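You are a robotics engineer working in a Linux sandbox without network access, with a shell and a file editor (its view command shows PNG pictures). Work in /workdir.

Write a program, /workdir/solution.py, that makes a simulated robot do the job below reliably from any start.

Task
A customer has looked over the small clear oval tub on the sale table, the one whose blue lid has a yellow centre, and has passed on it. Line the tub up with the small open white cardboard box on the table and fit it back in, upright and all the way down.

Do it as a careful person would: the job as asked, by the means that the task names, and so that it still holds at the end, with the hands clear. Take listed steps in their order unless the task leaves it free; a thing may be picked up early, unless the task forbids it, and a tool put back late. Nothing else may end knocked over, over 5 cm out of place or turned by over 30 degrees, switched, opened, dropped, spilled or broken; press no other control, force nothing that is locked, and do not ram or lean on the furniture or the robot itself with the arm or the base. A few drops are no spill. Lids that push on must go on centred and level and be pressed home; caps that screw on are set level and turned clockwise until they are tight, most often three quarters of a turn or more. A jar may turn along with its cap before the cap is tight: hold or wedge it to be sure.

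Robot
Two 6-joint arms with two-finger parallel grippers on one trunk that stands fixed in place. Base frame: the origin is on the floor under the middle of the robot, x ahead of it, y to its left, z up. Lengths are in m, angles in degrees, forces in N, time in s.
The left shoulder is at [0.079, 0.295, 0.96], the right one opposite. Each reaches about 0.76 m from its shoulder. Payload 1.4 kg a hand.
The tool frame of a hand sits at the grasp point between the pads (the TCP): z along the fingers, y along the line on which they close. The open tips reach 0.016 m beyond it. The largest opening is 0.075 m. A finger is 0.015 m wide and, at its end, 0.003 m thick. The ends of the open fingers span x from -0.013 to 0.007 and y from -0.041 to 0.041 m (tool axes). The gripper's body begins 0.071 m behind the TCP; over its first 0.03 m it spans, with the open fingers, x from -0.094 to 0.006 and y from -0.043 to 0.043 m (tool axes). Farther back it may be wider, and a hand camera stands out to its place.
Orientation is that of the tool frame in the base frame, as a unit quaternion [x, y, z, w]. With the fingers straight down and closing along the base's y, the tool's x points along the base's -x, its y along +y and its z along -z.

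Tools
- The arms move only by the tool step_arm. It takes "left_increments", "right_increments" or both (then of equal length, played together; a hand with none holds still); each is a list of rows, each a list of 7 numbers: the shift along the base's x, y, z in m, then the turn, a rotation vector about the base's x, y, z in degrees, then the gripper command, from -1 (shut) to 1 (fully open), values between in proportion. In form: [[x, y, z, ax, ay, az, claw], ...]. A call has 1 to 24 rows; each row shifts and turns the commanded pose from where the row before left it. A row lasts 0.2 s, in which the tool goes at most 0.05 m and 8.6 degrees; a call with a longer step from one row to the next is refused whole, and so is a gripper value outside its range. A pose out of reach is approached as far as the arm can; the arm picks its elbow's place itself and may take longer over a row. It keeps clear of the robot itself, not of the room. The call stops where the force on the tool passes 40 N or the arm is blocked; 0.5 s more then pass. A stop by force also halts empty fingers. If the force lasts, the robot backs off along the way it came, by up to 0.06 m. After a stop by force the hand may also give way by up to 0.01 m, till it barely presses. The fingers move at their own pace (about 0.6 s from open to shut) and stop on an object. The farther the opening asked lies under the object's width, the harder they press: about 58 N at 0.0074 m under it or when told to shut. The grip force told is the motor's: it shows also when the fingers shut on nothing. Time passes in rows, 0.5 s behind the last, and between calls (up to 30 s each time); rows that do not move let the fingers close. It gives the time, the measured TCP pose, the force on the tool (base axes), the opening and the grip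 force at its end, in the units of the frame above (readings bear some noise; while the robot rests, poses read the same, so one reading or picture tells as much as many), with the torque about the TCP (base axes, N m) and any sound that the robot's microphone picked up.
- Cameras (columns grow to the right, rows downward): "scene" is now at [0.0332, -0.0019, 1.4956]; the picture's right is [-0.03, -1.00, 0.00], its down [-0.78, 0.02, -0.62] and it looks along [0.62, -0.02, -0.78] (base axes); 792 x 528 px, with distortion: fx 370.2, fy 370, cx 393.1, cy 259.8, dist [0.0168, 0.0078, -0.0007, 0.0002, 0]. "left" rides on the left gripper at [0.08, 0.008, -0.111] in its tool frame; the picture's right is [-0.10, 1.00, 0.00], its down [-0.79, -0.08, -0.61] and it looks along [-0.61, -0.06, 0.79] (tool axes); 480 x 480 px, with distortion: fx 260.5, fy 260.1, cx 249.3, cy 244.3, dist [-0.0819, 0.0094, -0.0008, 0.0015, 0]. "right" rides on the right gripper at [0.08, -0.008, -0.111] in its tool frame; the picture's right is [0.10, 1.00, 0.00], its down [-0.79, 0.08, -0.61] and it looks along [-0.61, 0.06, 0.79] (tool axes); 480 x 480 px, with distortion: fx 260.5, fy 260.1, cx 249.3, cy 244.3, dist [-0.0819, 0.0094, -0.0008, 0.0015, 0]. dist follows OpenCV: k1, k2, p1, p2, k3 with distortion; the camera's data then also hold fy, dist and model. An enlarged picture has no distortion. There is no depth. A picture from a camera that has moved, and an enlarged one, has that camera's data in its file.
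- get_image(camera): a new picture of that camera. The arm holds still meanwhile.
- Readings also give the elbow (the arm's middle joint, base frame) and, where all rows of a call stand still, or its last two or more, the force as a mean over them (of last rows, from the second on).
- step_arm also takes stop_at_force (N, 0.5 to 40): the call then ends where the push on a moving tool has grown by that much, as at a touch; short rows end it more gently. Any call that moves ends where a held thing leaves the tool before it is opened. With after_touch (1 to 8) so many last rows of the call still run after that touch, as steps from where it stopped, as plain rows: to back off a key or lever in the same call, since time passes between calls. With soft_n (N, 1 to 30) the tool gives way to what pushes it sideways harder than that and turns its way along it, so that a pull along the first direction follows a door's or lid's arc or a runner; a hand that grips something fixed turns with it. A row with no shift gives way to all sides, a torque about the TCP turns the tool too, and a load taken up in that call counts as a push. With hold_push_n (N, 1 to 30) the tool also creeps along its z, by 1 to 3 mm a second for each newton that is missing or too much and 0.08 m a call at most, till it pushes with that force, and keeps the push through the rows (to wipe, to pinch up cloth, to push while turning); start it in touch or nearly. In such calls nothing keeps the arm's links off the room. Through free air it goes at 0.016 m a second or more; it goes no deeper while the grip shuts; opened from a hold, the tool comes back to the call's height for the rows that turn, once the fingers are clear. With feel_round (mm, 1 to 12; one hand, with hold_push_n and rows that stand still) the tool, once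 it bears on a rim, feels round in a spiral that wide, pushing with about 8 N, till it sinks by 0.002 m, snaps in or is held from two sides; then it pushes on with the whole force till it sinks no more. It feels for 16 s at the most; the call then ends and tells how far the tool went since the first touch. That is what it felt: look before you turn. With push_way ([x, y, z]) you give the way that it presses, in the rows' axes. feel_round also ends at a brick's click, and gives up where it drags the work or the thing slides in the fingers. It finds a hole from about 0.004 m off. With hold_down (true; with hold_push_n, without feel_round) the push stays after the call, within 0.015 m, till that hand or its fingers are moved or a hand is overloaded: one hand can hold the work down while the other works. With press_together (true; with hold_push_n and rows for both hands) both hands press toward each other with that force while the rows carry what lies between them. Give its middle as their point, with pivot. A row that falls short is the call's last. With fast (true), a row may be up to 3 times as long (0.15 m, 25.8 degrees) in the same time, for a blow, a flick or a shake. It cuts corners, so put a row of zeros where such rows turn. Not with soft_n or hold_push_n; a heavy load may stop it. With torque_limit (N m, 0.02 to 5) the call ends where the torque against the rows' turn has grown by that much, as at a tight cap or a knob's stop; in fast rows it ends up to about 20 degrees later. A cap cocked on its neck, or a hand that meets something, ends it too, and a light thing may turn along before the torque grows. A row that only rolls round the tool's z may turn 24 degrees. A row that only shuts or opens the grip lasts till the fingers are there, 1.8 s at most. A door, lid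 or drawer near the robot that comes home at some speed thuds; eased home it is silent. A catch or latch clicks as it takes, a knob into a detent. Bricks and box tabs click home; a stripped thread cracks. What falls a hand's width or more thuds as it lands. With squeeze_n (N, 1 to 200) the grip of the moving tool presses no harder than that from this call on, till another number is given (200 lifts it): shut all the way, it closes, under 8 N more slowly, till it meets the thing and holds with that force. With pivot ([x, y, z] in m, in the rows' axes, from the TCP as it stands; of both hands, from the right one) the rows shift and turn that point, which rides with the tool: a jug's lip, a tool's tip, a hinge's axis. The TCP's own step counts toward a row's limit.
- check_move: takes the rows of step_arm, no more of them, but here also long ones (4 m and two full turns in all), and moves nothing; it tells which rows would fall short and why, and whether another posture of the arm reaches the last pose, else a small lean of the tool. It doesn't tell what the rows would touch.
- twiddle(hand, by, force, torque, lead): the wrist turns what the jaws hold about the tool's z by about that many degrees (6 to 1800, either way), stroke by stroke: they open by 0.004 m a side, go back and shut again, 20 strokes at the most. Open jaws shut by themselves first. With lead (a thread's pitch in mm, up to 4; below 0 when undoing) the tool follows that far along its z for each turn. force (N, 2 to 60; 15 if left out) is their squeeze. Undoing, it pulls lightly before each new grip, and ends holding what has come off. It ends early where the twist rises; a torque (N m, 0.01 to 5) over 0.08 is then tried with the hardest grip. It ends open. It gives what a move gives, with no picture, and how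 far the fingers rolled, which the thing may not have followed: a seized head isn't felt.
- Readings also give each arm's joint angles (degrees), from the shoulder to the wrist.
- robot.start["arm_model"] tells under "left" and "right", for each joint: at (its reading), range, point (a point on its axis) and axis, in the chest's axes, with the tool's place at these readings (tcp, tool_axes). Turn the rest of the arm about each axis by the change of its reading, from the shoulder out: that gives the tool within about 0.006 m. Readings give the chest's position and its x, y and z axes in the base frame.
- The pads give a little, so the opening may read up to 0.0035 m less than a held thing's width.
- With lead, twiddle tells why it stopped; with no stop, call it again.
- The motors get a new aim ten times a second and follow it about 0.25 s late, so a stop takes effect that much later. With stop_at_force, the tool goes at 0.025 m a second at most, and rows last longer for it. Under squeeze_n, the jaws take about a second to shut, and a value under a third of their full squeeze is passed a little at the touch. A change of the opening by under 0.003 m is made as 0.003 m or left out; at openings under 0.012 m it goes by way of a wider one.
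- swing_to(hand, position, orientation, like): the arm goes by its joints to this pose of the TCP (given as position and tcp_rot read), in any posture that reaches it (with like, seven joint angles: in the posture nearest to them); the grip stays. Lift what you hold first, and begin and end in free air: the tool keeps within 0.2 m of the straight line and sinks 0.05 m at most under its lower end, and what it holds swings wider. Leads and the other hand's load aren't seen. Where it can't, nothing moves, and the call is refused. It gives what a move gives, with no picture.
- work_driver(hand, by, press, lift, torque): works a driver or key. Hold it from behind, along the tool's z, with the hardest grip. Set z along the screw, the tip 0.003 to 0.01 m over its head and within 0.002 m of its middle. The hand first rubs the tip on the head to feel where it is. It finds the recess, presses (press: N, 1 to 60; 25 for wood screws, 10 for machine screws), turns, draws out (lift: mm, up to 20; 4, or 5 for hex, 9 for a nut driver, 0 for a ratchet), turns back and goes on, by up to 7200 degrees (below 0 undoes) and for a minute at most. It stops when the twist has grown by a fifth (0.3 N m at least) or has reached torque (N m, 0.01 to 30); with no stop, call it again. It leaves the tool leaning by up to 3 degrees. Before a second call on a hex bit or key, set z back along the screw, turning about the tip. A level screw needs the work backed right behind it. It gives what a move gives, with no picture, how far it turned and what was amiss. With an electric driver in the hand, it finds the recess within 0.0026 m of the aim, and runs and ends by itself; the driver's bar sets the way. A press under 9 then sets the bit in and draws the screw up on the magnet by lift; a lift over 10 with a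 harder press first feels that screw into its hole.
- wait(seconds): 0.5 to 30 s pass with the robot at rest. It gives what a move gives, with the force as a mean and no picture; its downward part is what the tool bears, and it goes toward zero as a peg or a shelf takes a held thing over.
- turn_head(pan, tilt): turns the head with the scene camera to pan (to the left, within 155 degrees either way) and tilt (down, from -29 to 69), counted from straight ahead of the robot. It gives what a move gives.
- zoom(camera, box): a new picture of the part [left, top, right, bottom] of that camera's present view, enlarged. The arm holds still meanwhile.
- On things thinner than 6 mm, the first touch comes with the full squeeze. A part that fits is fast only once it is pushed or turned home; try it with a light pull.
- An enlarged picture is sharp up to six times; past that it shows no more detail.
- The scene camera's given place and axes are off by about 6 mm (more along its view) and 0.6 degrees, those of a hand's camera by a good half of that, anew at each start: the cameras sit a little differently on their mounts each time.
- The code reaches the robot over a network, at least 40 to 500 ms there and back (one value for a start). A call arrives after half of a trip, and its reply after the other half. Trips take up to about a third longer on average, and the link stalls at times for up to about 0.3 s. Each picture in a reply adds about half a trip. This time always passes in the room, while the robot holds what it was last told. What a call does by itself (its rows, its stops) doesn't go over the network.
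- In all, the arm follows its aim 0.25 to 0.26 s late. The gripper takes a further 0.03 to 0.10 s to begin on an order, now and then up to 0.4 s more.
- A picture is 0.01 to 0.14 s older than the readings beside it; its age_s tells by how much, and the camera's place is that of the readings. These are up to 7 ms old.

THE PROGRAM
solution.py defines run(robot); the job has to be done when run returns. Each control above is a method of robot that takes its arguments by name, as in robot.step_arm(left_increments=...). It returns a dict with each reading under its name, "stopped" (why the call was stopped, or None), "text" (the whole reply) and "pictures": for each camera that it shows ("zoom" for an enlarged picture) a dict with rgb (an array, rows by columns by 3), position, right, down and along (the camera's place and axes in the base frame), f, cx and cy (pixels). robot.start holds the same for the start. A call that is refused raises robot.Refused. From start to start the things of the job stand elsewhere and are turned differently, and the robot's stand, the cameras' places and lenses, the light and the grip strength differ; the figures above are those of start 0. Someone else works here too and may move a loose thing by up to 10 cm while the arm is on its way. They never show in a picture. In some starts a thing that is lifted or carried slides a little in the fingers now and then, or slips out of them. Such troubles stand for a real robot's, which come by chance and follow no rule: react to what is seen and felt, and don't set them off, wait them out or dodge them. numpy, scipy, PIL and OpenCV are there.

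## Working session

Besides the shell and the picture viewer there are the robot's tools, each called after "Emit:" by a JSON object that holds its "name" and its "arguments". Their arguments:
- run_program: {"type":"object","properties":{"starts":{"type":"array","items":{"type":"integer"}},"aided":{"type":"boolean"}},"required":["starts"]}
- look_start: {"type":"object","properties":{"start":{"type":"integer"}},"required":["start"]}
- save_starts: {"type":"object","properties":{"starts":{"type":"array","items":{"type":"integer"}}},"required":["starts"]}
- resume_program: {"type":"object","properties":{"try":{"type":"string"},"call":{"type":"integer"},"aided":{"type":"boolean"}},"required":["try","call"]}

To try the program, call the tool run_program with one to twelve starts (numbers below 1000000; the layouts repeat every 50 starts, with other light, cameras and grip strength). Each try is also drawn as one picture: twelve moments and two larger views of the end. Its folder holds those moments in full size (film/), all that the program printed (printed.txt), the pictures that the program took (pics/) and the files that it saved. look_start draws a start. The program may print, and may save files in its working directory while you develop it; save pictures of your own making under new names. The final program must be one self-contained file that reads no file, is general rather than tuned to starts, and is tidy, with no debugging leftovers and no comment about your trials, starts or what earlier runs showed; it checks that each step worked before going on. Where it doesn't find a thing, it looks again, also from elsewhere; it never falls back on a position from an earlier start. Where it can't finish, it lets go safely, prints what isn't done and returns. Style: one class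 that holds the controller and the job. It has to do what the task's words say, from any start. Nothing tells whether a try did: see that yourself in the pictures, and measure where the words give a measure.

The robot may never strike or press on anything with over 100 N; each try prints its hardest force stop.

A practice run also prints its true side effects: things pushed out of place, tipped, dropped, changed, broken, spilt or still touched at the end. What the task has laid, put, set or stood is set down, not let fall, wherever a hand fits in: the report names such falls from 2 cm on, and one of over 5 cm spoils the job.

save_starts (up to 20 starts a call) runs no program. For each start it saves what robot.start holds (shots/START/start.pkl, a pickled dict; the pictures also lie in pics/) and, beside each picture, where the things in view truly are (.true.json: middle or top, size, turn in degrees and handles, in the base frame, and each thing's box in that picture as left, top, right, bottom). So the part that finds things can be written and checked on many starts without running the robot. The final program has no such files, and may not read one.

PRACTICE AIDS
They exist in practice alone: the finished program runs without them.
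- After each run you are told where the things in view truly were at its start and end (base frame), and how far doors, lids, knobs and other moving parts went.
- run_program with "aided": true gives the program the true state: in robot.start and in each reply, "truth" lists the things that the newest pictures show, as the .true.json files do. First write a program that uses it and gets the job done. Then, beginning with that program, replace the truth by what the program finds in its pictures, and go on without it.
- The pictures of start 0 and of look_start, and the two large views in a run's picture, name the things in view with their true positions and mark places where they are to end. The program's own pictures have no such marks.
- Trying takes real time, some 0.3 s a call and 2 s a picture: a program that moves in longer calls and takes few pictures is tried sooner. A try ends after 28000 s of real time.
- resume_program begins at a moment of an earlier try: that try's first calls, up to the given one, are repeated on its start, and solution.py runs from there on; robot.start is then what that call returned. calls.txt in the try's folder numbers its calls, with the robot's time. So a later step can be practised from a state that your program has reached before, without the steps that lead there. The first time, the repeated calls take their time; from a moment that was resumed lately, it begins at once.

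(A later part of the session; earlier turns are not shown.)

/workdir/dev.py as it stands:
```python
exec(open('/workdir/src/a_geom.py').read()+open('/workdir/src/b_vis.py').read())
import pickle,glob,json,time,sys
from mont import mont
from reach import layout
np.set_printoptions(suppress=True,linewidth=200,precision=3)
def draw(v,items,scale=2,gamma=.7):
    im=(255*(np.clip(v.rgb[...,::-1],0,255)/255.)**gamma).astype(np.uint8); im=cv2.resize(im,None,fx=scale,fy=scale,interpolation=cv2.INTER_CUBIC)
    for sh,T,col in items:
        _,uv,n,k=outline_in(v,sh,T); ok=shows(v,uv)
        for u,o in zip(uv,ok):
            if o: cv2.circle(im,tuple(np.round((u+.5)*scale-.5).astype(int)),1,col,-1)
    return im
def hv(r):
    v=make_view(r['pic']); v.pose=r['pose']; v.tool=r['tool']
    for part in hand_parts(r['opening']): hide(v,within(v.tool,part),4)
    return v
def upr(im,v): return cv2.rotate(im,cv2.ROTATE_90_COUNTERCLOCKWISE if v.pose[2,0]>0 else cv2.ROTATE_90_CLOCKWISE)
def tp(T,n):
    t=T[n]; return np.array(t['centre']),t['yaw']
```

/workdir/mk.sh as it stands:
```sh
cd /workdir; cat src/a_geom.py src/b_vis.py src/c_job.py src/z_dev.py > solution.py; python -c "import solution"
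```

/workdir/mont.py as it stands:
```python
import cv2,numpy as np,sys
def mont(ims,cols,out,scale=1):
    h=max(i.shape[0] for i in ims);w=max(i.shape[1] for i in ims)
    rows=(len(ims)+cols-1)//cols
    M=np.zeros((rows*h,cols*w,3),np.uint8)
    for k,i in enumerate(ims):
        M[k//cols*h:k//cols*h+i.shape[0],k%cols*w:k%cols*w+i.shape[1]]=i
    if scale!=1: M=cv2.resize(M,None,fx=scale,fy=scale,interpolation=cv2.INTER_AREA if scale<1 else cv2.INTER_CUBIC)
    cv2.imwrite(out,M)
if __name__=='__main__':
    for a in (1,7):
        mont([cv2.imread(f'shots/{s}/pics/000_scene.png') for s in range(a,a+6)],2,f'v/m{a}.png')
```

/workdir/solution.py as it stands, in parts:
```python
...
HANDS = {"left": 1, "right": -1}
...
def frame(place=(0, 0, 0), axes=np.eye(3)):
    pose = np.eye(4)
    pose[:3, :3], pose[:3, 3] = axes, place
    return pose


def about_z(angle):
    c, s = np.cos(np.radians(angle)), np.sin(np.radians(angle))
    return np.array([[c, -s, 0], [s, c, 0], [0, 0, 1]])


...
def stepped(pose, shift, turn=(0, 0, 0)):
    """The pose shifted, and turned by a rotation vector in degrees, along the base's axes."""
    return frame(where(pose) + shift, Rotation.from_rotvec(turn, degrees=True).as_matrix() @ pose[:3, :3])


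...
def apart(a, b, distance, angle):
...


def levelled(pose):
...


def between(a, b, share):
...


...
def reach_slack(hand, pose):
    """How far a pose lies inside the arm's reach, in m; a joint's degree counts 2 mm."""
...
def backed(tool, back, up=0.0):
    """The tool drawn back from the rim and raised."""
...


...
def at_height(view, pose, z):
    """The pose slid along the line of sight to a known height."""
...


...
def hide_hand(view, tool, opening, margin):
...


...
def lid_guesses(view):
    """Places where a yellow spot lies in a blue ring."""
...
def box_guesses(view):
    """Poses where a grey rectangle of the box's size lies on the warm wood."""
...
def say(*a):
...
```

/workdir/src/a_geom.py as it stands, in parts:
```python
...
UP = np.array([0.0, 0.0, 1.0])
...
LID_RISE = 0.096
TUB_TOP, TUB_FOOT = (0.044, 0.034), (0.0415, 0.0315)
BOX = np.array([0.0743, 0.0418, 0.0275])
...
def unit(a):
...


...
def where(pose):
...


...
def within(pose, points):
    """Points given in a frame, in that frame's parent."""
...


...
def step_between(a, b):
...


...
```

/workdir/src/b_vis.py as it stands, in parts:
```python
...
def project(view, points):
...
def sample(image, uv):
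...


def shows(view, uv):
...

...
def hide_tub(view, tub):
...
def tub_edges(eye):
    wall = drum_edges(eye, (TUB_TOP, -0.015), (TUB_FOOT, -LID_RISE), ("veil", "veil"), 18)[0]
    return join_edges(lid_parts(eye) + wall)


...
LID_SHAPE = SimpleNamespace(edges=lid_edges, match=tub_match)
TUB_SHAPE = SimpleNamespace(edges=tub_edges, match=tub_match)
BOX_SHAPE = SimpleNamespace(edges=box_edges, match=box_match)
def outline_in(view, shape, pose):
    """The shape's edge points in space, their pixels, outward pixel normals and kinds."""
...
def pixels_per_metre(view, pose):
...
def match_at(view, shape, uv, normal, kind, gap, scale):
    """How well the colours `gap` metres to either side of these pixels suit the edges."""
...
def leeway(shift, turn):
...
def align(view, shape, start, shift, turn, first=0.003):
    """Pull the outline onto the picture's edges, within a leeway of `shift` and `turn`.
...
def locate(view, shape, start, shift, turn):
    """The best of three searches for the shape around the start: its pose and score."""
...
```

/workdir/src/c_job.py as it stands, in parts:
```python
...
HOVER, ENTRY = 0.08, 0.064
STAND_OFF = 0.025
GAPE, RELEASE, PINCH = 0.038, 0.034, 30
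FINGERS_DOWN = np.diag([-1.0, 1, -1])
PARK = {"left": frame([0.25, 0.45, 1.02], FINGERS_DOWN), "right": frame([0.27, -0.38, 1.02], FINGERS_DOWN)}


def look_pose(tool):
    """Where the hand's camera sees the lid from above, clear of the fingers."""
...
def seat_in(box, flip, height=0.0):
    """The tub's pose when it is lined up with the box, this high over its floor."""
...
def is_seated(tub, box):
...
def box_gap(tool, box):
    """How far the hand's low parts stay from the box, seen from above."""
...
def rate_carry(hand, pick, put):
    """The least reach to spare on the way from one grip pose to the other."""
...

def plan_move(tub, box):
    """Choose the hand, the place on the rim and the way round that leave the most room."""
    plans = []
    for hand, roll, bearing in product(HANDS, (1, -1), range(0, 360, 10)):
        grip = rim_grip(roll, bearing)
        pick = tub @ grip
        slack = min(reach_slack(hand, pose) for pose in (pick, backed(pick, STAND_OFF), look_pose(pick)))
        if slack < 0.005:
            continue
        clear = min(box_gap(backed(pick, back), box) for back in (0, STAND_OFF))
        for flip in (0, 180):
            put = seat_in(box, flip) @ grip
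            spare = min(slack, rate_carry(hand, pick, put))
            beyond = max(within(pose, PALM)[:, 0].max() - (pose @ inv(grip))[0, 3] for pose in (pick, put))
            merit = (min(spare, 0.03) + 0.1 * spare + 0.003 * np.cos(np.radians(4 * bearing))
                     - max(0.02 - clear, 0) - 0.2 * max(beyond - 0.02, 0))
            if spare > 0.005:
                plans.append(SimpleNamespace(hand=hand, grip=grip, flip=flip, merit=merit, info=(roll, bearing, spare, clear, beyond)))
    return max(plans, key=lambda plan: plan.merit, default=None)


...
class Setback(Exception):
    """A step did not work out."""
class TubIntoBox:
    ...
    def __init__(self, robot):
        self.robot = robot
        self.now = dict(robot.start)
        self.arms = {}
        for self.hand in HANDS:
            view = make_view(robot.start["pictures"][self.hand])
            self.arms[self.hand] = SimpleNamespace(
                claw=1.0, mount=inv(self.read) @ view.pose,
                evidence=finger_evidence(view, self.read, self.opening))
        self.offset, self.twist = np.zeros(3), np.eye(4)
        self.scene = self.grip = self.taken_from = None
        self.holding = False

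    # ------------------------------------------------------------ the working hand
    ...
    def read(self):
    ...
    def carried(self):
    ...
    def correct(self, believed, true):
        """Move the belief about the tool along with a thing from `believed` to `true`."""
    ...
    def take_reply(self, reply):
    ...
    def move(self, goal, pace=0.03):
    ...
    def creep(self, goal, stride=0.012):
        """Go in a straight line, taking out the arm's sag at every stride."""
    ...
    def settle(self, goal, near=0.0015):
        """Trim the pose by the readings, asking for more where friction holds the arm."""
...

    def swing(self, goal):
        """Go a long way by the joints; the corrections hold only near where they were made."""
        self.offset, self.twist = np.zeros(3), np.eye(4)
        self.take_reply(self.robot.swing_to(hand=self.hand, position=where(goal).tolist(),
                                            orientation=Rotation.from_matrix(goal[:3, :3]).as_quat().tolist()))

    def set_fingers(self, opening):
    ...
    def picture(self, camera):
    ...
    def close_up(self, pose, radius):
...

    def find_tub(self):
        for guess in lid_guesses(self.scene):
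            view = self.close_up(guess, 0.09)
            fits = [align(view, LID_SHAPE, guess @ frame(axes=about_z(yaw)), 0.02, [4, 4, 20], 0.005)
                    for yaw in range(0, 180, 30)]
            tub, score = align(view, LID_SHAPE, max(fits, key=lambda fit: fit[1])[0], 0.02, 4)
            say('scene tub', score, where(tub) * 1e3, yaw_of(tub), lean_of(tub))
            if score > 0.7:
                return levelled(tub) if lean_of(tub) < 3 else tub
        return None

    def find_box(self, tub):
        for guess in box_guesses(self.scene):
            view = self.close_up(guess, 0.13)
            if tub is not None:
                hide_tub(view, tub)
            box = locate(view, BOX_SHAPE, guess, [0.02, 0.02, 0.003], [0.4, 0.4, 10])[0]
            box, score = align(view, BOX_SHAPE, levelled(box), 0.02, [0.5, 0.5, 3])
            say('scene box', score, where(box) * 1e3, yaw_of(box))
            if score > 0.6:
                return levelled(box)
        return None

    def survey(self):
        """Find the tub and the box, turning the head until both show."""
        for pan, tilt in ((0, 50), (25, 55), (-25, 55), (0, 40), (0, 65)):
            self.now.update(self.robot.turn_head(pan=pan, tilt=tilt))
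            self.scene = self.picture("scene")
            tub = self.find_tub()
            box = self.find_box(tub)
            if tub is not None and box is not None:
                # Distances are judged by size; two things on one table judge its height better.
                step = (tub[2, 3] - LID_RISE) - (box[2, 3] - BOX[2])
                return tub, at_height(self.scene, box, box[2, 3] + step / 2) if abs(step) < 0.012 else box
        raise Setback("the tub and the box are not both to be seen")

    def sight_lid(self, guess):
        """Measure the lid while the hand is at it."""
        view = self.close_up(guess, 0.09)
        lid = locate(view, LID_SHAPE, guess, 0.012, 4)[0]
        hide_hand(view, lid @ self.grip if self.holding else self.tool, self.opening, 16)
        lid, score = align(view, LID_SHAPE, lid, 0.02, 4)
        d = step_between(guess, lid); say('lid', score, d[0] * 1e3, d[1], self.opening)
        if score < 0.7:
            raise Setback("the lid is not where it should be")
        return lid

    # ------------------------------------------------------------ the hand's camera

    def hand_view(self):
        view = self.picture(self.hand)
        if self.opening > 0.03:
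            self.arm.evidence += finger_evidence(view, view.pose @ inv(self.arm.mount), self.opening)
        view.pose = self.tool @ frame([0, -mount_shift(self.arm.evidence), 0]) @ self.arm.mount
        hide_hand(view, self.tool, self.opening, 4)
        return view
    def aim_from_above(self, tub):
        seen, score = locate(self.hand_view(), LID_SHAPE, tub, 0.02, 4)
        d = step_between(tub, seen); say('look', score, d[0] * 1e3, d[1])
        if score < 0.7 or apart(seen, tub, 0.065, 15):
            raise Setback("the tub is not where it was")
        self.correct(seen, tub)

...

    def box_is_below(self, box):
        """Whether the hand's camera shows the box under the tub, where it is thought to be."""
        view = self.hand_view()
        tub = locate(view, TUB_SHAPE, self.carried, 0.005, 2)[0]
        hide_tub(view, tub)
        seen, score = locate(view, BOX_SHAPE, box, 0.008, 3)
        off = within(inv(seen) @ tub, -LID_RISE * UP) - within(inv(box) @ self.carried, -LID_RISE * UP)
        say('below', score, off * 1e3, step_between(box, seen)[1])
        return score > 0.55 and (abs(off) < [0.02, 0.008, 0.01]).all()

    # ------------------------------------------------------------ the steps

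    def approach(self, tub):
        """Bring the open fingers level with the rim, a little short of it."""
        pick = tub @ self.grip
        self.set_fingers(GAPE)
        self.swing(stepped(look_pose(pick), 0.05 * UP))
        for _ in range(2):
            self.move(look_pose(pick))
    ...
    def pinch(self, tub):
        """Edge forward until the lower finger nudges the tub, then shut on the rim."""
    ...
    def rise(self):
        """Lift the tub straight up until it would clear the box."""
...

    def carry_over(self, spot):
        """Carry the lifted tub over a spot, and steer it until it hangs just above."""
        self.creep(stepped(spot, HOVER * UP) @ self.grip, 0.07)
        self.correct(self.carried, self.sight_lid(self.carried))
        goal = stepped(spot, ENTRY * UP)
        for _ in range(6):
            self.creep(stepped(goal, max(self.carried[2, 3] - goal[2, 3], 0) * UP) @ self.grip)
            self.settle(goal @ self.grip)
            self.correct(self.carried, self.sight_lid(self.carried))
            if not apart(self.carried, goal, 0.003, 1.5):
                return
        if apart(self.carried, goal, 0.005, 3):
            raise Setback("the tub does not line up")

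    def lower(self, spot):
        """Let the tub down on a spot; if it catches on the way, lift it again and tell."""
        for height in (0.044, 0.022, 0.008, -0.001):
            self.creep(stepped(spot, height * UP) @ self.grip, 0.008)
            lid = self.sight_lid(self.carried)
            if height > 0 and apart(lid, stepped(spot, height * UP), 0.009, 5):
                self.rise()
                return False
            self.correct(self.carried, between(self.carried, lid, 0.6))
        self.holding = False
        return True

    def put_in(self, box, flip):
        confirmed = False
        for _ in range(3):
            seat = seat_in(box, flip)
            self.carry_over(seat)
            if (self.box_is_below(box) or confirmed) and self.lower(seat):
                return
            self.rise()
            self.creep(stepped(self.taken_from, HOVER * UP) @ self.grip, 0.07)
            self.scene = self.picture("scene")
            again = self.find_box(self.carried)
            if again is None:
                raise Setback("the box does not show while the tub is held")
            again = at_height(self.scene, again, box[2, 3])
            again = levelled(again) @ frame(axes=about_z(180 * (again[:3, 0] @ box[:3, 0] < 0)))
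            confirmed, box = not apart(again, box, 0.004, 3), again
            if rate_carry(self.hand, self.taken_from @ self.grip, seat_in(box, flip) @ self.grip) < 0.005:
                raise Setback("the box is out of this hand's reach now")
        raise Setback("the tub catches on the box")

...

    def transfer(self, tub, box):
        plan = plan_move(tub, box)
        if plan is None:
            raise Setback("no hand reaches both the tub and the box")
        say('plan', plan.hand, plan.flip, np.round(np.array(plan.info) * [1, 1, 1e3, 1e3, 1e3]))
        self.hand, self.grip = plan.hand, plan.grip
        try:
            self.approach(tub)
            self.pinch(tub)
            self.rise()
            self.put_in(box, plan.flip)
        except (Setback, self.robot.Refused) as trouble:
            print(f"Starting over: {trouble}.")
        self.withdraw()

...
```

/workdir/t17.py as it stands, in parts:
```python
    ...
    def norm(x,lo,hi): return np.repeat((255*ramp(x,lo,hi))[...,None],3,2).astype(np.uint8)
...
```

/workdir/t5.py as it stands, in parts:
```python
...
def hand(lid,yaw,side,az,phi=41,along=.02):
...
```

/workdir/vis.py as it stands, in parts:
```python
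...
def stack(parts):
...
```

View /workdir/v/a.png

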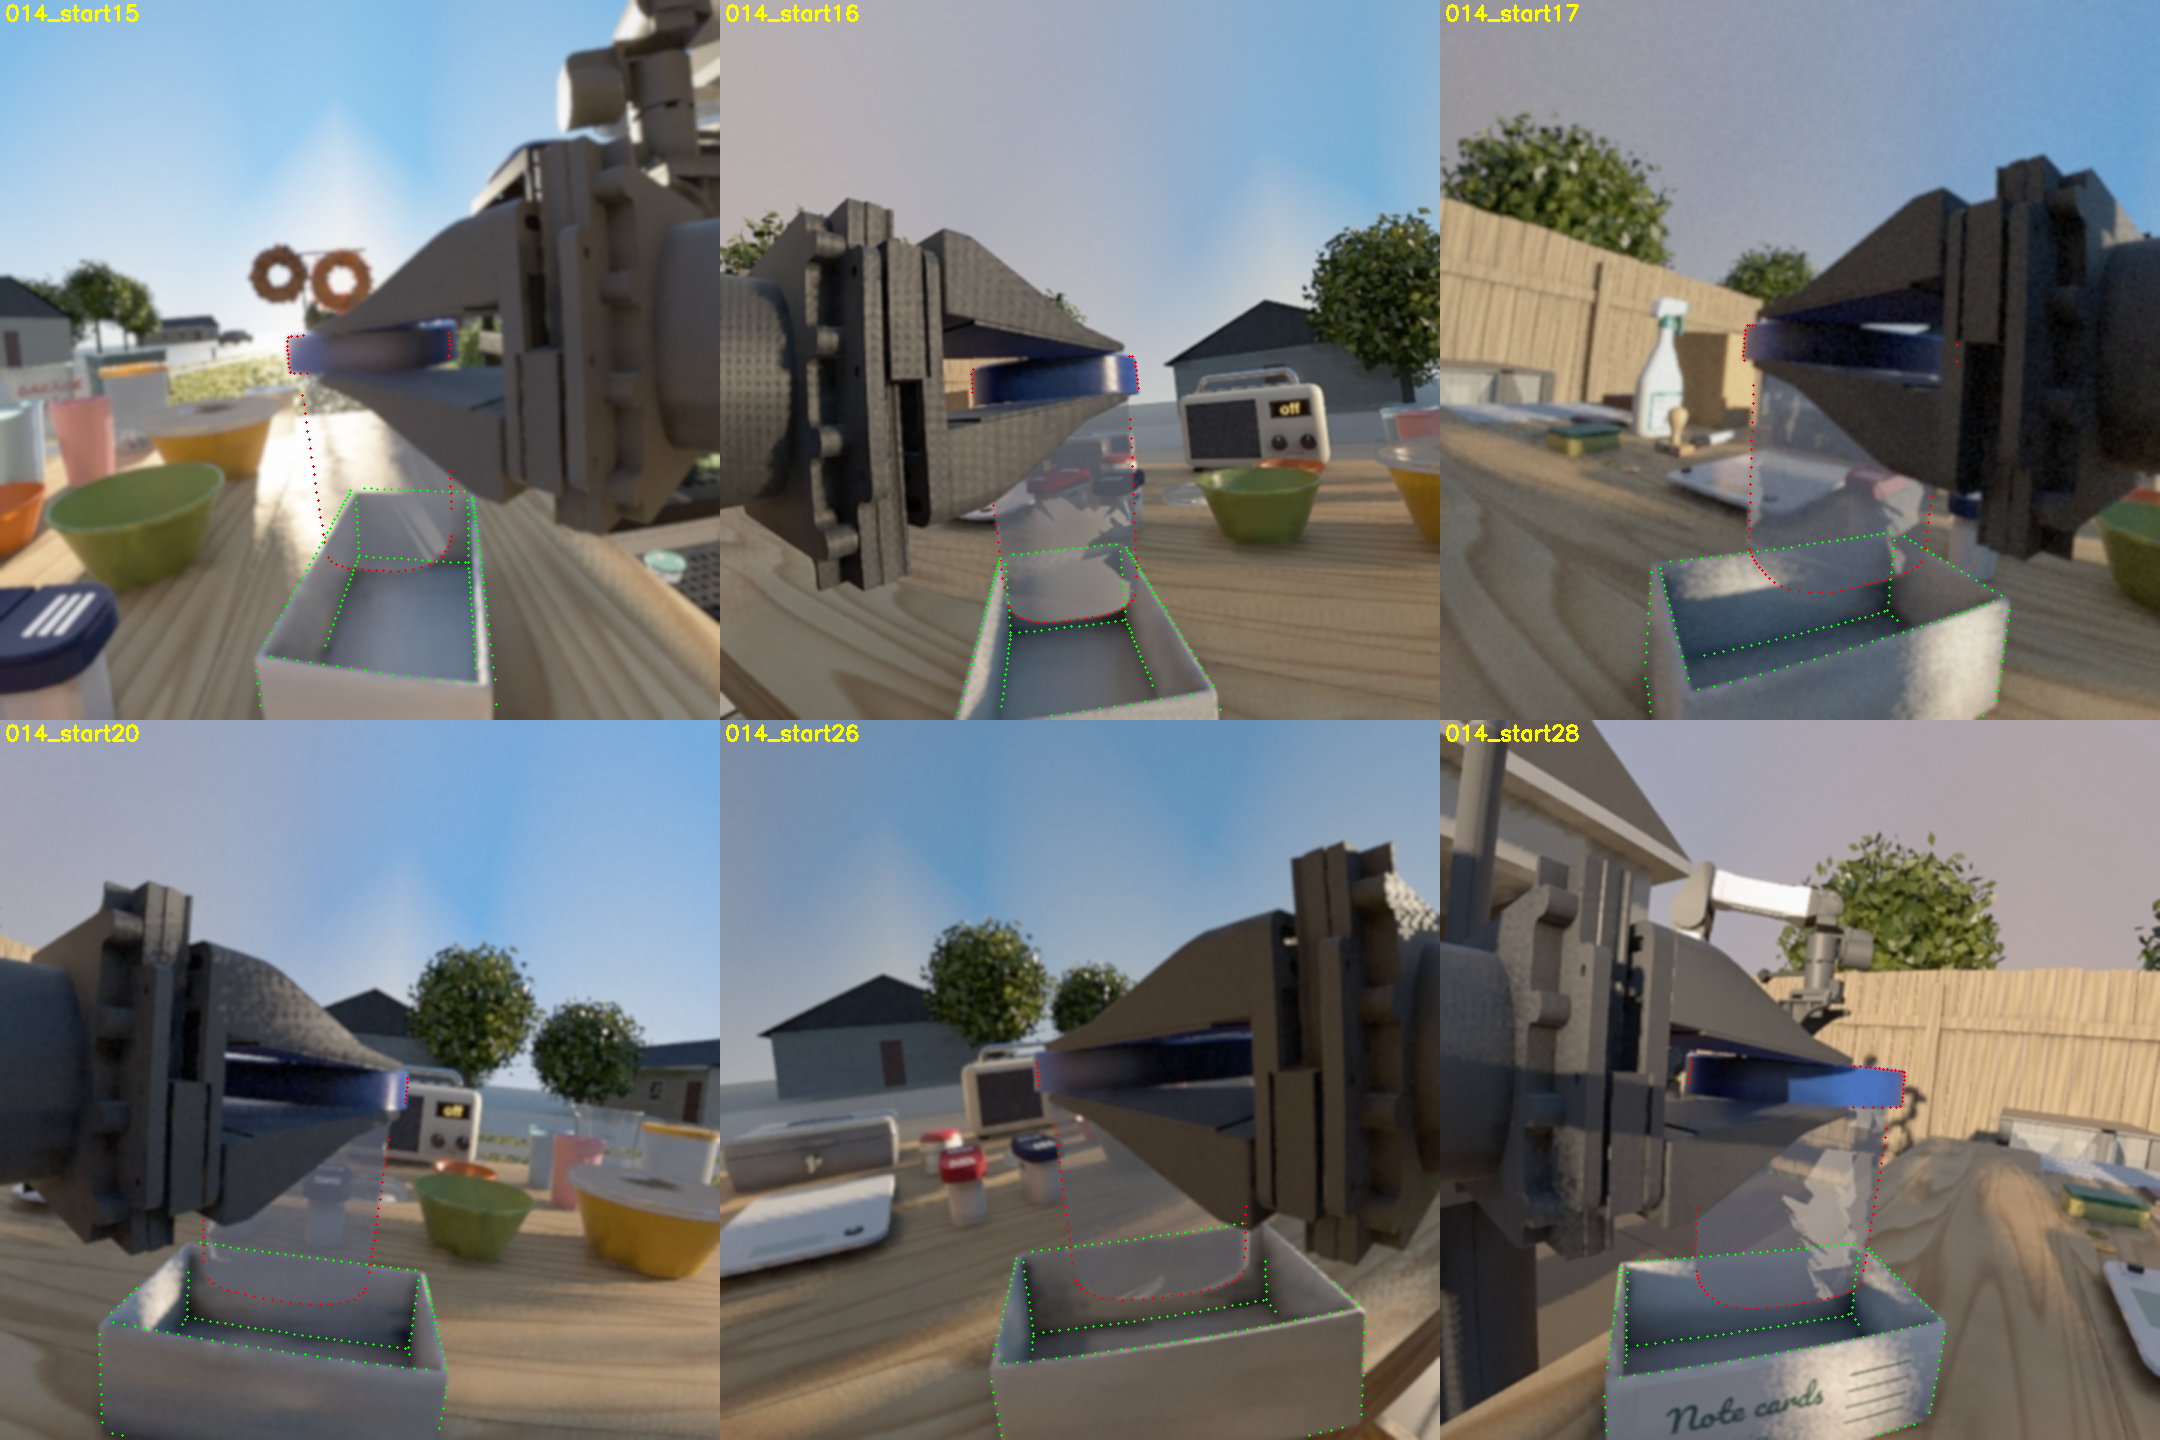

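```bash
cd /workdir && cat > t26.py <<'EOF'
from dev import *
R=pickle.load(open('v/rec2.pkl','rb'))
B=[r for r in R if r['kind']=='box_is_below']
print({k:B[0]['T'][k] for k in ('small cardboard tray','oval tub','oval tub lid')})
def true_rel(T):
    b,t,l=T['small cardboard tray'],T['oval tub'],T['oval tub lid']
    c=np.array(t['centre']); d=np.array(l['centre'])-c; foot=c-d*(0.05/0.046)
    return foot-b['centre'],np.array(l['centre'])-b['centre']
def run(label,tight=None):
    E=[]
    for r,v,tub in pre:
        seen,sc=locate(v,BOX_SHAPE,r['thing'],.008,3)
        box=r['thing']; rel=box[:3,:3]@within(inv(seen)@tub,-LID_RISE*UP)
        rel2=box[:3,:3]@within(inv(seen)@r['carried'],-LID_RISE*UP)
        tf,_=true_rel(r['T']); a=unit((where(tub)-where(v.pose))*[1,1,0]); M=np.array([a,np.cross(UP,a),UP])
        sc_rel=within(r['carried'],-LID_RISE*UP)-where(box)
        E.append(np.r_[M@(rel-tf),M@(rel2-tf),M@(sc_rel-tf)]*1e3)
        if tight: print(r['run'][5:],round(sc,2),E[-1].round(1),round(abs(a@box[:3,0]),2))
    E=np.array(E); print(label,'mean',E.mean(0).round(1),'sd',E.std(0).round(1))
pre=[]
for r in B:
    v=hv(r); tub=locate(v,TUB_SHAPE,r['carried'],.005,2)[0]; hide_tub(v,tub); pre.append((r,v,tub))
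run('now',1)
for b in ([.075,.0425,.0275],[.076,.0435,.0275]):
    BOX[:]=b; run(b)
EOF
python t26.py
```

```text
{'small cardboard tray': {'name': 'small cardboard tray', 'centre': [0.621, -0.214, 0.827], 'size': [0.085, 0.15, 0.055], 'yaw': -15.0, 'tilt': 0, 'foot_top_z': [0.8, 0.855]}, 'oval tub': {'name': 'oval tub', 'centre': [0.623, -0.216, 0.92], 'size': [0.088, 0.068, 0.1], 'yaw': 75.0, 'tilt': 0, 'foot_top_z': [0.869, 0.97]}, 'oval tub lid': {'name': 'oval tub lid', 'centre': [0.623, -0.215, 0.966], 'size': [0.099, 0.076, 0.016], 'yaw': 75.0, 'tilt': 0, 'foot_top_z': [0.957, 0.974]}}
014_start15 0.61 [ 6.1 -0.8 -4.4  4.4 -0.6 -3.3 -1.8 -1.3 -1.3] 0.98
014_start16 0.76 [ 8.2  1.1  1.5  3.2  1.1  1.  -1.   0.5  0.4] 1.0
014_start17 0.76 [ 7.5 -0.7  0.1  7.  -1.7  0.3 -1.7  0.  -0.7] 0.55
014_start20 0.9 [ 7.6  1.1 -1.6 -1.3  0.8 -2.3  1.   0.4 -2.8] 0.24
014_start22 0.64 [ 6.1 -1.1 -1.5 -3.   0.3 -3.  -4.  -3.6  1.6] 0.98
014_start23 0.78 [ 4.8  1.3  1.  -4.9  4.6 -1.9 -2.2  0.8 -2.5] 0.98
014_start24 0.76 [ 7.   1.6 -0.4  0.6  1.5 -0.4 -1.8  0.3 -1. ] 0.87
014_start25 0.89 [ 5.9  0.2  0.   3.1  2.5 -0.7  0.4 -0.9 -3.1] 0.24
014_start26 0.87 [ 9.9  1.2 -4.2 10.1  3.5 -0.8 -1.3 -0.2  0. ] 0.26
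014_start26 0.86 [ 9.2  0.2 -4.2  9.2  2.3 -0.6 -2.3 -1.2  0.2] 0.27
014_start28 0.95 [ 5.8 -1.  -0.5  4.7 -5.4 -1.1 -0.1  0.4 -1.3] 0.41
014_start29 0.86 [ 9.3  0.4 -1.7 -2.2 -0.6  0.3 -4.1  2.2  2.1] 0.87
014_start29 0.86 [ 8.   0.3 -2.  -5.  -1.4 -0.9 -6.1  2.4  2.3] 0.86
014_start29 0.87 [ 7.4 -0.5 -2.5 -4.2 -2.1 -0.5 -6.5  1.6  1.9] 0.86
014_start29 0.84 [ 6.5 -0.3 -0.  -5.6 -2.9 -0.5 -6.9  1.8  3.2] 0.87
014_start29 0.73 [ 6.6  0.7  0.8 -3.9  3.6  0.5 -1.7 -2.   1.6] 0.42
now mean [ 7.2  0.2 -1.2  0.8  0.3 -0.9 -2.5  0.1  0. ] sd [1.4 0.9 1.8 5.1 2.6 1.2 2.3 1.6 1.9]
[0.075, 0.0425, 0.0275] mean [ 4.7  0.3  0.5 -1.8  0.4  0.8 -2.5  0.1  0. ] sd [1.6 1.  1.9 5.2 2.6 1.2 2.3 1.6 1.9]
[0.076, 0.0435, 0.0275] mean [ 1.2  0.3  2.8 -5.3  0.4  3.1 -2.5  0.1  0. ] sd [2.  1.1 2.  5.5 2.7 1.3 2.3 1.6 1.9]
```

```bash
cd /workdir && cat > t27.py <<'EOF'
from dev import *
R=pickle.load(open('v/rec2.pkl','rb'))
obs=[]
for r in R:
    if r['kind']=='aim_from_above' or (r['run'].endswith('29') and r['i']>140): continue
    v=hv(r); st=r['carried'] if r['kind']=='box_is_below' else r['thing']
    l,sc=align(v,TUB_SHAPE,st,.005,2,.004)
    if sc<.6: continue
    pts,uv,n,kind=outline_in(v,TUB_SHAPE,l); s=np.arange(-4,4.1,.25); line=uv+s[:,None,None]*n
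    sl=norm(sample(v.rgb,line+.6*n)-sample(v.rgb,line-.6*n),axis=2); w=np.maximum(sl-.6*sl.max(0),0); off=(s@w)/w.sum(0)
    m=match_at(v,TUB_SHAPE,uv+off[:,None]*n,n,kind,.001,pixels_per_metre(v,l))
    ok=shows(v,uv)&(sl.max(0)>3)&(abs(off)<2.5)&(m>.4)
    loc=within(inv(l),pts); motions=[*np.eye(3),*(np.cross(a,pts-where(l)) for a in np.eye(3))]
    dj=lambda m:((project(v,pts+1e-4*m)-uv)*n).sum(1)/1e-4
    J=np.stack([dj(m) for m in motions],1)
    veil=(kind=='veil')[:,None]; Rm=l[:3,:3].T; h=np.clip((-loc[:,2:]-.015)/(LID_RISE-.015),0,1); rad=unit(loc*[1,1,0]); bot=h>.999
    ang=np.arctan2(loc[:,1]/.032,loc[:,0]/.042)
    ms=[veil*(1-h)*loc*[1/.044,0,0],veil*(1-h)*loc*[0,1/.034,0],veil*h*loc*[1/.0415,0,0],veil*h*loc*[0,1/.0315,0],veil*bot*UP,veil*rad*np.sin(2*ang)[:,None]**2,veil*bot*rad]
    P=np.stack([dj(m@Rm) for m in ms],1)
    d=step_between(st,l)
    obs.append((r,J[ok],P[ok],off[ok],d,unit((where(l)-where(v.pose))*[1,1,0])))
print(len(obs))
def solve(cols):
    A=[];b=[]
    for r,J,P,off,d,a in obs:
        pr=np.diag(1/leeway(.004,1.5))*1.0   # pixels
        Ja=np.r_[J,pr*2]; Pa=np.r_[P[:,cols],np.zeros((6,len(cols)))]; oa=np.r_[off,-pr*2@np.r_[d[0],np.radians(d[1])]]
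        Q=np.eye(len(Ja))-Ja@np.linalg.pinv(Ja); A.append(Q@Pa); b.append(Q@oa)
    A=np.concatenate(A);b=np.concatenate(b); x=np.linalg.lstsq(A,b,rcond=None)[0]
    print(cols,np.round(x*1e3,2),'rms',b.std().round(3),(b-A@x).std().round(3))
for c in ([2,3],[0,1,2,3],[0,1,2,3,4],[0,1,2,3,4,5],[0,1,2,3,4,5,6]): solve(c)
EOF
python t27.py
```

```text
87
[2, 3] [-1.44 -0.32] rms 0.775 0.7
[0, 1, 2, 3] [ 0.24 -0.03 -1.46 -0.33] rms 0.775 0.7
[0, 1, 2, 3, 4] [-0.18 -0.4  -1.72 -0.57  1.76] rms 0.775 0.652
[0, 1, 2, 3, 4, 5] [ 0.06  0.02 -1.38 -0.18  1.85 -0.58] rms 0.775 0.642
[0, 1, 2, 3, 4, 5, 6] [-0.24 -0.1  -1.14 -0.03  1.33 -0.48 -0.99] rms 0.775 0.625
```

```bash
cd /workdir && python - <<'EOF'
import re
s=open('src/a_geom.py').read().replace("(0.0415, 0.0315)","(0.0398, 0.031)"); open('src/a_geom.py','w').write(s)
s=open('src/b_vis.py').read().replace("(TUB_FOOT, -LID_RISE), (\"veil\"","(TUB_FOOT, 0.0018 - LID_RISE), (\"veil\""); open('src/b_vis.py','w').write(s)
EOF
sed -i 's/^for b in .*/for b in ([.075,.0425,.0275],):/' t26.py; python t26.py | tail -18
```

```text
014_start15 0.6 [ 3.1 -0.7 -4.8  5.1 -0.5 -3.8 -1.8 -1.3 -1.3] 0.98
014_start16 0.73 [ 4.1  1.2 -0.1  3.1  1.1  1.1 -1.   0.5  0.4] 1.0
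014_start17 0.75 [ 1.9  0.3  0.3  7.1 -1.6  0.3 -1.7 -0.  -0.7] 0.55
014_start20 0.9 [ 0.8  1.4 -1.  -1.3  0.8 -2.3  1.   0.4 -2.8] 0.24
014_start22 0.64 [ 2.3 -0.7 -2.1 -2.9  0.3 -3.  -3.9 -3.7  1.6] 0.98
014_start23 0.79 [ 2.3  1.  -1.1 -4.9  4.5 -1.7 -2.2  0.8 -2.5] 0.98
014_start24 0.76 [ 2.9  2.  -1.3  0.5  1.5 -0.3 -1.8  0.3 -1. ] 0.87
014_start25 0.9 [ 1.5 -0.  -1.1  3.1  2.6 -0.6  0.4 -0.9 -3.1] 0.24
014_start26 0.87 [ 2.7  0.8 -2.5 10.1  3.5 -0.8 -1.3 -0.2  0. ] 0.26
014_start26 0.86 [ 2.8 -0.4 -2.8  9.2  2.3 -0.5 -2.3 -1.2  0.2] 0.27
014_start28 0.95 [ 1.6 -0.9 -0.4  4.7 -5.5 -1.2 -0.1  0.4 -1.3] 0.4
014_start29 0.86 [ 5.  -0.2 -2.5 -2.2 -0.6  0.2 -4.1  2.2  2.1] 0.87
014_start29 0.86 [ 4.2 -0.5 -3.3 -4.9 -1.5 -1.  -6.1  2.4  2.3] 0.86
014_start29 0.86 [ 3.1 -1.2 -3.  -4.3 -2.1 -0.5 -6.5  1.6  1.9] 0.86
014_start29 0.84 [ 3.4 -1.  -2.  -5.5 -2.9 -0.6 -6.9  1.8  3.2] 0.87
014_start29 0.73 [-0.4  1.   1.3 -4.1  3.4  0.7 -1.7 -2.   1.6] 0.43
now mean [ 2.6  0.1 -1.7  0.8  0.3 -0.9 -2.5  0.1  0. ] sd [1.3 1.  1.5 5.1 2.6 1.3 2.3 1.6 1.9]
[0.075, 0.0425, 0.0275] mean [-0.   0.2  0.1 -1.8  0.4  0.8 -2.5  0.1  0. ] sd [1.1 1.  1.3 5.2 2.6 1.2 2.3 1.6 1.9]
```

```bash
cd /workdir && cat > t28.py <<'EOF'
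from dev import *
R=pickle.load(open('v/rec2.pkl','rb'))
ims=[]
for r in [r for r in R if r['kind']=='aim_from_above' and r['run'].endswith('27')]:
    v=hv(r); l,sc=locate(v,LID_SHAPE,r['thing'],.02,4); print(sc)
    ims.append(upr(draw(v,[(LID_SHAPE,l,(0,0,255))],scale=1.5,gamma=1),v))
cv2.imwrite('v/a.png',np.hstack(ims))
L=pickle.load(open('runs/014_start27/log.pkl','rb'))
for i,(n,k,o) in enumerate(L[:26]):
    if n in('swing_to','start') or i in(2,7,18,19): print(i,n,{a:np.round(b,3).tolist() for a,b in k.items() if a in('position','orientation')},o.get('left_joint angles'),o.get('left_position'))
EOF
python t28.py; grep -h "look" runs/013*/out.txt runs/014*/out.txt | awk '{printf "%.2f ",$3}'
```

```text
0.8602620967482371
0.697361169669249
0 start {} [43.4, 15.4, 0.0, 83.3, 80.7, 90.3, 43.2] [0.2666, 0.0643, 0.9958]
2 step_arm {} [-32.8, 1.3, 0.0, 93.7, 84.3, 90.5, -32.4] [0.2492, 0.4515, 1.0215]
7 step_arm {} [-32.8, 1.4, 0.0, 93.7, 84.3, 90.5, -32.6] [0.2491, 0.4516, 1.0216]
8 swing_to {'position': [0.606, 0.032, 1.083], 'orientation': [0.659, 0.257, 0.257, 0.659]} [23.7, 25.9, 0.0, 103.2, -40.2, 66.7, -89.5] [0.6057, 0.0325, 1.0938]
13 swing_to {'position': [0.25, 0.45, 1.02], 'orientation': [0.0, 1.0, 0.0, 0.0]} [-32.5, 2.5, 0.0, 93.8, 85.1, 90.0, -33.0] [0.2485, 0.4487, 1.0173]
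18 step_arm {} [-32.6, 2.5, 0.0, 93.8, 85.0, 89.9, -33.0] [0.2487, 0.449, 1.0174]
19 swing_to {'position': [0.25, 0.45, 1.02], 'orientation': [0.0, 1.0, 0.0, 0.0]} [-32.6, 2.5, 0.0, 93.8, 85.0, 89.9, -33.0] [0.2487, 0.449, 1.0174]
25 swing_to {'position': [0.606, 0.032, 1.083], 'orientation': [0.659, 0.257, 0.257, 0.659]} [23.8, 25.6, 0.0, 103.2, -39.6, 66.8, -89.8] [0.6053, 0.0324, 1.0946]
1.00 0.96 1.00 1.00 0.99 1.00 0.96 0.95 1.00 1.00 0.96 0.96 1.00 0.99 0.72 0.74 0.99 1.00 0.94 0.93 0.98 0.98 0.93 0.87 0.86 0.70 0.82 0.81 1.00 0.99 1.00 1.00 0.99 0.99 1.00 0.99 1.00 1.00 1.00 1.00 
```

View /workdir/v/a.png

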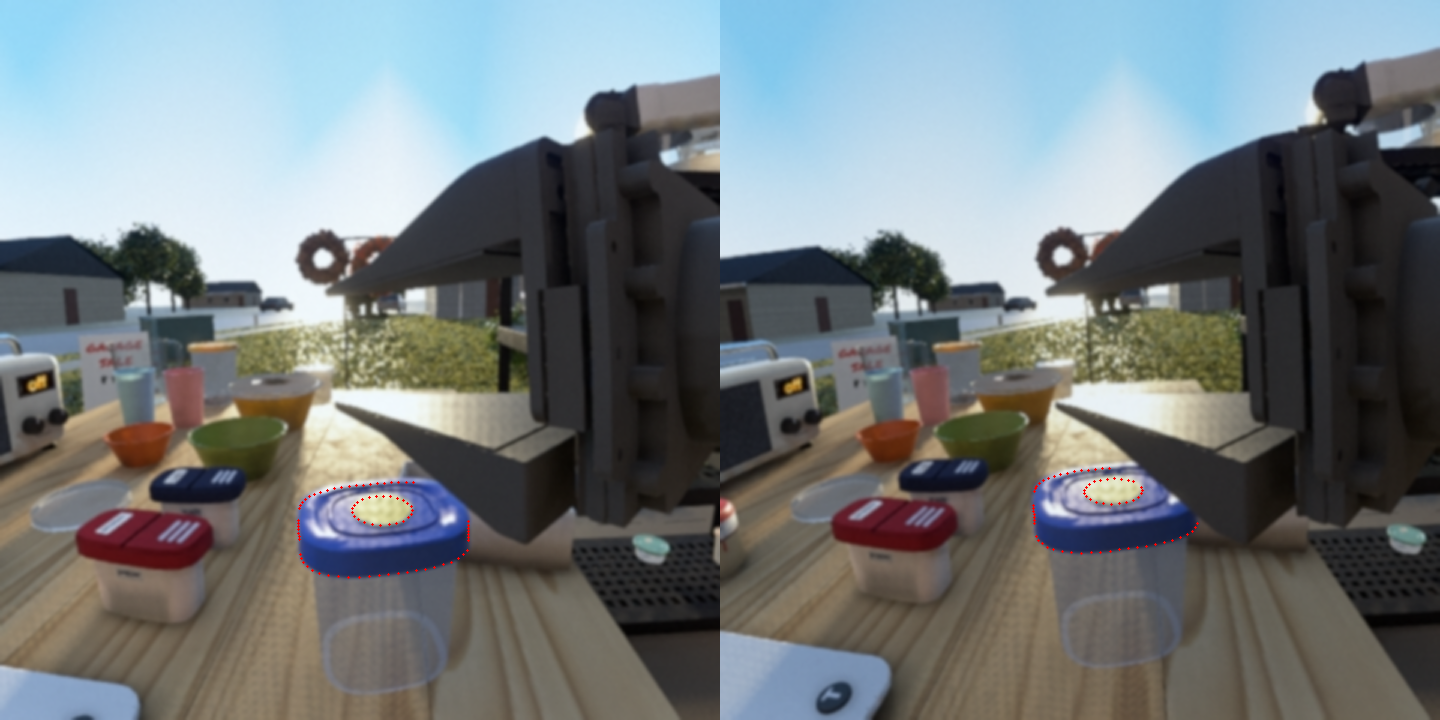

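```bash
cd /workdir && cp src/c_job.py old/c_job_014.py && python - <<'EOF'
s=open('src/c_job.py').read()
def rep(a,b):
    global s
    assert s.count(a)==1,(s.count(a),a); s=s.replace(a,b)

rep('''PARK = {"left": frame([0.25, 0.45, 1.02], FINGERS_DOWN), "right": frame([0.27, -0.38, 1.02], FINGERS_DOWN)}
''','''PARK = {"left": frame([0.25, 0.45, 1.02], FINGERS_DOWN), "right": frame([0.27, -0.38, 1.02], FINGERS_DOWN)}
LOOKOUT = {hand: frame([0.36, 0.2 * side, 1.07], FINGERS_DOWN) for hand, side in HANDS.items()}
''')
rep('''def plan_move(tub, box):
    """Choose the hand, the place on the rim and the way round that leave the most room."""''',
'''def plan_move(tub, box, tried):
    """Choose the hand, the place on the rim and the way round that leave the most room.

    Grips like those of the plans already tried come last.
    """''')
rep('''        clear = min(box_gap(backed(pick, back), box) for back in (0, STAND_OFF))
''','''        clear = min(box_gap(backed(pick, back), box) for back in (0, STAND_OFF))
        repeats = sum(plan.hand == hand and not apart(plan.pick, pick, 1, 25) for plan in tried)
''')
rep('''- 0.2 * max(beyond - 0.02, 0))''','''- 0.2 * max(beyond - 0.02, 0) - 0.004 * repeats)''')
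rep('''SimpleNamespace(hand=hand, grip=grip, flip=flip''','''SimpleNamespace(hand=hand, grip=grip, pick=pick, flip=flip''')
rep('''        self.scene = self.grip = self.taken_from = None
        self.holding = False
''','''        self.scene = self.box = self.grip = self.taken_from = None
        self.plans, self.doubted = [], []
        self.holding = False
''')
rep('''    def swing(self, goal):
        """Go a long way by the joints; the corrections hold only near where they were made."""
        self.offset, self.twist = np.zeros(3), np.eye(4)
        self.take_reply(self.robot.swing_to(hand=self.hand, position=where(goal).tolist(),
                                            orientation=Rotation.from_matrix(goal[:3, :3]).as_quat().tolist()))
''','''    def swing(self, goal, halvings=2):
        """Go a long way by the joints; the corrections hold only near where they were made."""
        self.offset, self.twist = np.zeros(3), np.eye(4)
        turned = Rotation.from_matrix(goal[:3, :3]).as_quat().tolist()
        try:
            self.take_reply(self.robot.swing_to(hand=self.hand, position=where(goal).tolist(), orientation=turned))
        except self.robot.Refused as refusal:
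            say('refused', refusal)
            if not halvings:
                raise Setback(f"the arm finds no way: {refusal}")
            self.swing(between(self.read, goal, 0.5), halvings - 1)
            self.swing(goal, halvings - 1)
''')
rep('''    def find_tub(self):
        for guess in lid_guesses(self.scene):
''','''    def find_tub(self, overview):
        for guess in lid_guesses(overview):
''')
rep('''    def find_box(self, tub):
        for guess in box_guesses(self.scene):
''','''    def find_box(self, overview, tub):
        guesses = box_guesses(overview)
        if self.box is not None:
            guesses.insert(0, self.box)
        if tub is not None:
            guesses.append(levelled(tub) @ inv(seat_in(frame(), 0)))
        for guess in guesses:
''')
a=s.index('    def survey(self):'); b=s.index('    def sight_lid')
s=s[:a]+'''    def overviews(self):
        """Pictures of the table: from the head, turned several ways, then from either hand."""
        for pan, tilt in ((0, 50), (25, 55), (-25, 55), (0, 65), (0, 42)):
            self.now.update(self.robot.turn_head(pan=pan, tilt=tilt))
            self.scene = self.picture("scene")
            yield self.scene
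        for self.hand in HANDS:
            self.swing(LOOKOUT[self.hand])
            view = self.hand_view()
            self.swing(PARK[self.hand])
            yield view

    def survey(self):
        """Find the tub and the box, and measure both in close-ups."""
        for overview in self.overviews():
            tub = self.find_tub(overview)
            box = self.find_box(overview, tub)
            if tub is not None and box is not None:
                # Distances are judged by size; two things on one table judge its height better.
                step = (tub[2, 3] - LID_RISE) - (box[2, 3] - BOX[2])
                self.box = at_height(self.scene, box, box[2, 3] + step / 2) if abs(step) < 0.012 else box
                return tub
        raise Setback("the tub and the box are not both to be seen")

'''+s[b:]
a=s.index('    def sight_lid'); b=s.index("    # ------------------------------------------------------------ the hand's camera")
s=s[:a]+'''    def sight_lid(self, guess):
        """Measure the lid while the hand is at it, searching wider if it has shifted."""
        for radius, shift, turn in ((0.09, 0.012, 4), (0.12, 0.025, 12)):
            view = self.close_up(guess, radius)
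            lid = locate(view, LID_SHAPE, guess, shift, turn)[0]
            hide_hand(view, lid @ self.grip if self.holding else self.tool, self.opening, 16)
            lid, score = align(view, LID_SHAPE, lid, 0.02, 4)
            d = step_between(guess, lid); say('lid', score, d[0] * 1e3, d[1], self.opening)
            if score > 0.65:
                return lid
        raise Setback("the lid is not where it should be")

'''+s[b:]
rep('''if score < 0.7 or apart(seen, tub, 0.065, 15):''','''if score < 0.55 or apart(seen, tub, 0.065, 15):''')
a=s.index('    def box_is_below'); b=s.index("    # ------------------------------------------------------------ the steps")
s=s[:a]+'''    def box_below(self):
        """The box's pose, refined by the hand's view of it under the tub; None if it is not there."""
        view = self.hand_view()
        tub = locate(view, TUB_SHAPE, self.carried, 0.005, 2)[0]
        hide_tub(view, tub)
        seen, score = locate(view, BOX_SHAPE, self.box, 0.008, 3)
        off = within(inv(seen) @ tub, -LID_RISE * UP) - within(inv(self.box) @ self.carried, -LID_RISE * UP)
        say('below', score, off * 1e3, step_between(self.box, seen)[1])
        if score > 0.5 and norm(off) < 0.014:
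            return self.box @ frame(-0.6 * off)
        return None if all(apart(self.box, box, 0.004, 3) for box in self.doubted) else self.box

'''+s[b:]
a=s.index('    def carry_over'); b=s.index("    def lower(")
s=s[:a]+'''    def carry_over(self, spot):
        """Carry the lifted tub over a spot."""
        self.creep(stepped(spot, HOVER * UP) @ self.grip, 0.07)
        self.correct(self.carried, self.sight_lid(self.carried))
        self.line_up(spot)

    def line_up(self, spot):
        """Steer the tub until it hangs upright just above a spot."""
        goal = stepped(spot, ENTRY * UP)
        for _ in range(6):
            self.creep(stepped(goal, max(self.carried[2, 3] - goal[2, 3], 0) * UP) @ self.grip)
            self.settle(goal @ self.grip)
            self.correct(self.carried, self.sight_lid(self.carried))
            if not apart(self.carried, goal, 0.003, 1.5):
                return
        if apart(self.carried, goal, 0.005, 3):
            raise Setback("the tub does not line up")

'''+s[b:]
a=s.index('    def put_in'); b=s.index("    def transfer(")
s=s[:a]+'''    def find_box_again(self, flip):
        """Take the tub back out of the line of sight, and see where the box is now."""
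        self.rise()
        self.creep(stepped(self.taken_from, HOVER * UP) @ self.grip, 0.07)
        self.scene = self.picture("scene")
        box = self.find_box(self.scene, self.carried)
        if box is None:
            raise Setback("the box does not show while the tub is held")
        half_turn = 180 * (box[:3, 0] @ self.box[:3, 0] < 0)
        self.box = at_height(self.scene, box, self.box[2, 3]) @ frame(axes=about_z(half_turn))
        if rate_carry(self.hand, self.taken_from @ self.grip, seat_in(self.box, flip) @ self.grip) < 0.005:
            raise Setback("the box is out of this hand's reach now")

    def put_in(self, flip):
        for _ in range(3):
            self.carry_over(seat_in(self.box, flip))
            box = self.box_below()
            if box is not None:
                self.line_up(seat_in(box, flip))
                if self.lower(seat_in(box, flip)):
                    return
            self.doubted.append(self.box)
            self.find_box_again(flip)
        raise Setback("the tub catches on the box")

    def stand_back(self):
        """Stand the tub where it was taken from: by sight, or else by the readings alone."""
        try:
            self.rise()
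            self.carry_over(self.taken_from)
            self.lower(self.taken_from)
        except Setback as trouble:
            print(f"While standing the tub back, {trouble}.")
        if self.holding:
            self.creep(stepped(self.taken_from, HOVER * UP) @ self.grip, 0.04)
            self.creep(self.taken_from @ self.grip)
            self.holding = False

    def withdraw(self):
        """Let go, and take the hand out of the way."""
        if self.opening < RELEASE - 0.005:
            self.set_fingers(RELEASE)
        tool = self.tool
        if tool[2, 3] < 1.0:
            self.creep(backed(tool, STAND_OFF))
            self.move(backed(tool, STAND_OFF, 0.06))
            self.move(stepped(look_pose(tool), (1.07 - look_pose(tool)[2, 3]) * UP))
        self.swing(PARK[self.hand])

'''+s[b:]
a=s.index('    def transfer(')
s=s[:a]+'''    def transfer(self, tub):
        plan = plan_move(tub, self.box, self.plans)
        if plan is None:
            raise Setback("no hand reaches both the tub and the box")
        say('plan', plan.hand, plan.flip, np.round(np.array(plan.info) * [1, 1, 1e3, 1e3, 1e3]))
        self.plans.append(plan)
        self.hand, self.grip = plan.hand, plan.grip
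        try:
            self.approach(tub)
            self.pinch(tub)
            self.rise()
            self.put_in(plan.flip)
        except (Setback, self.robot.Refused) as trouble:
            print(f"Starting over: {trouble}.")
            if self.holding:
                self.stand_back()
        self.withdraw()

    def run(self):
        try:
            for self.hand in HANDS:
                self.move(PARK[self.hand])
            for tries_left in range(5, -1, -1):
                tub = self.survey()
                if is_seated(tub, self.box):
                    say('end')
                    print("Done: the tub stands lined up in the box.")
                    return
                if tries_left:
                    self.transfer(tub)
            print("Not done: the tub does not stand in the box.")
        except (Setback, self.robot.Refused) as trouble:
            print(f"Not done: {trouble}.")


'''
open('src/c_job.py','w').write(s)
EOF
sh mk.sh; python - <<'EOF'
from solution import *
print([reach_slack(h,LOOKOUT[h]) for h in HANDS])
EOF
```

```text
[np.float64(-0.026707749446943298), np.float64(-0.026707749446943298)]
```

```bash
cd /workdir && python - <<'EOF'
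from solution import *
for tilt in (0,10,20):
  for x in (.3,.36,.42):
    print(tilt,x,[round(1e3*reach_slack('left',stepped(frame([x,.2,z],FINGERS_DOWN),[0,0,0],[0,-tilt,0]))) for z in (1.0,1.02,1.04,1.06,1.08,1.1)])
print([reach_slack(h,PARK[h]) for h in HANDS])
EOF
ls shots/0/pics | head; python - <<'EOF'
import cv2,numpy as np
ims=[cv2.imread(f'/workdir/shots/{s}/pics/000_{h}.png') for s in (0,3) for h in ('left','right')]
cv2.imwrite('/workdir/v/a.png',np.hstack(ims))
EOF
```

```text
0 0.3 [17, 8, -2, -12, -22, -33]
0 0.36 [11, 1, -9, -21, -33, -50]
0 0.42 [-4, -17, -32, -4, -17, -31]
10 0.3 [34, 25, 16, 6, -3, -14]
10 0.36 [33, 23, 14, 4, -7, -20]
10 0.42 [25, 15, 3, -9, -26, -5]
20 0.3 [52, 43, 34, 25, 15, 6]
20 0.36 [55, 46, 36, 27, 17, 6]
20 0.42 [52, 43, 33, 22, 11, -2]
[np.float64(0.008365209030929435), np.float64(0.008406286124699677)]
000_left.json
000_left.png
000_left.true.json
000_right.json
000_right.png
000_right.true.json
000_scene.json
000_scene.png
000_scene.true.json
```

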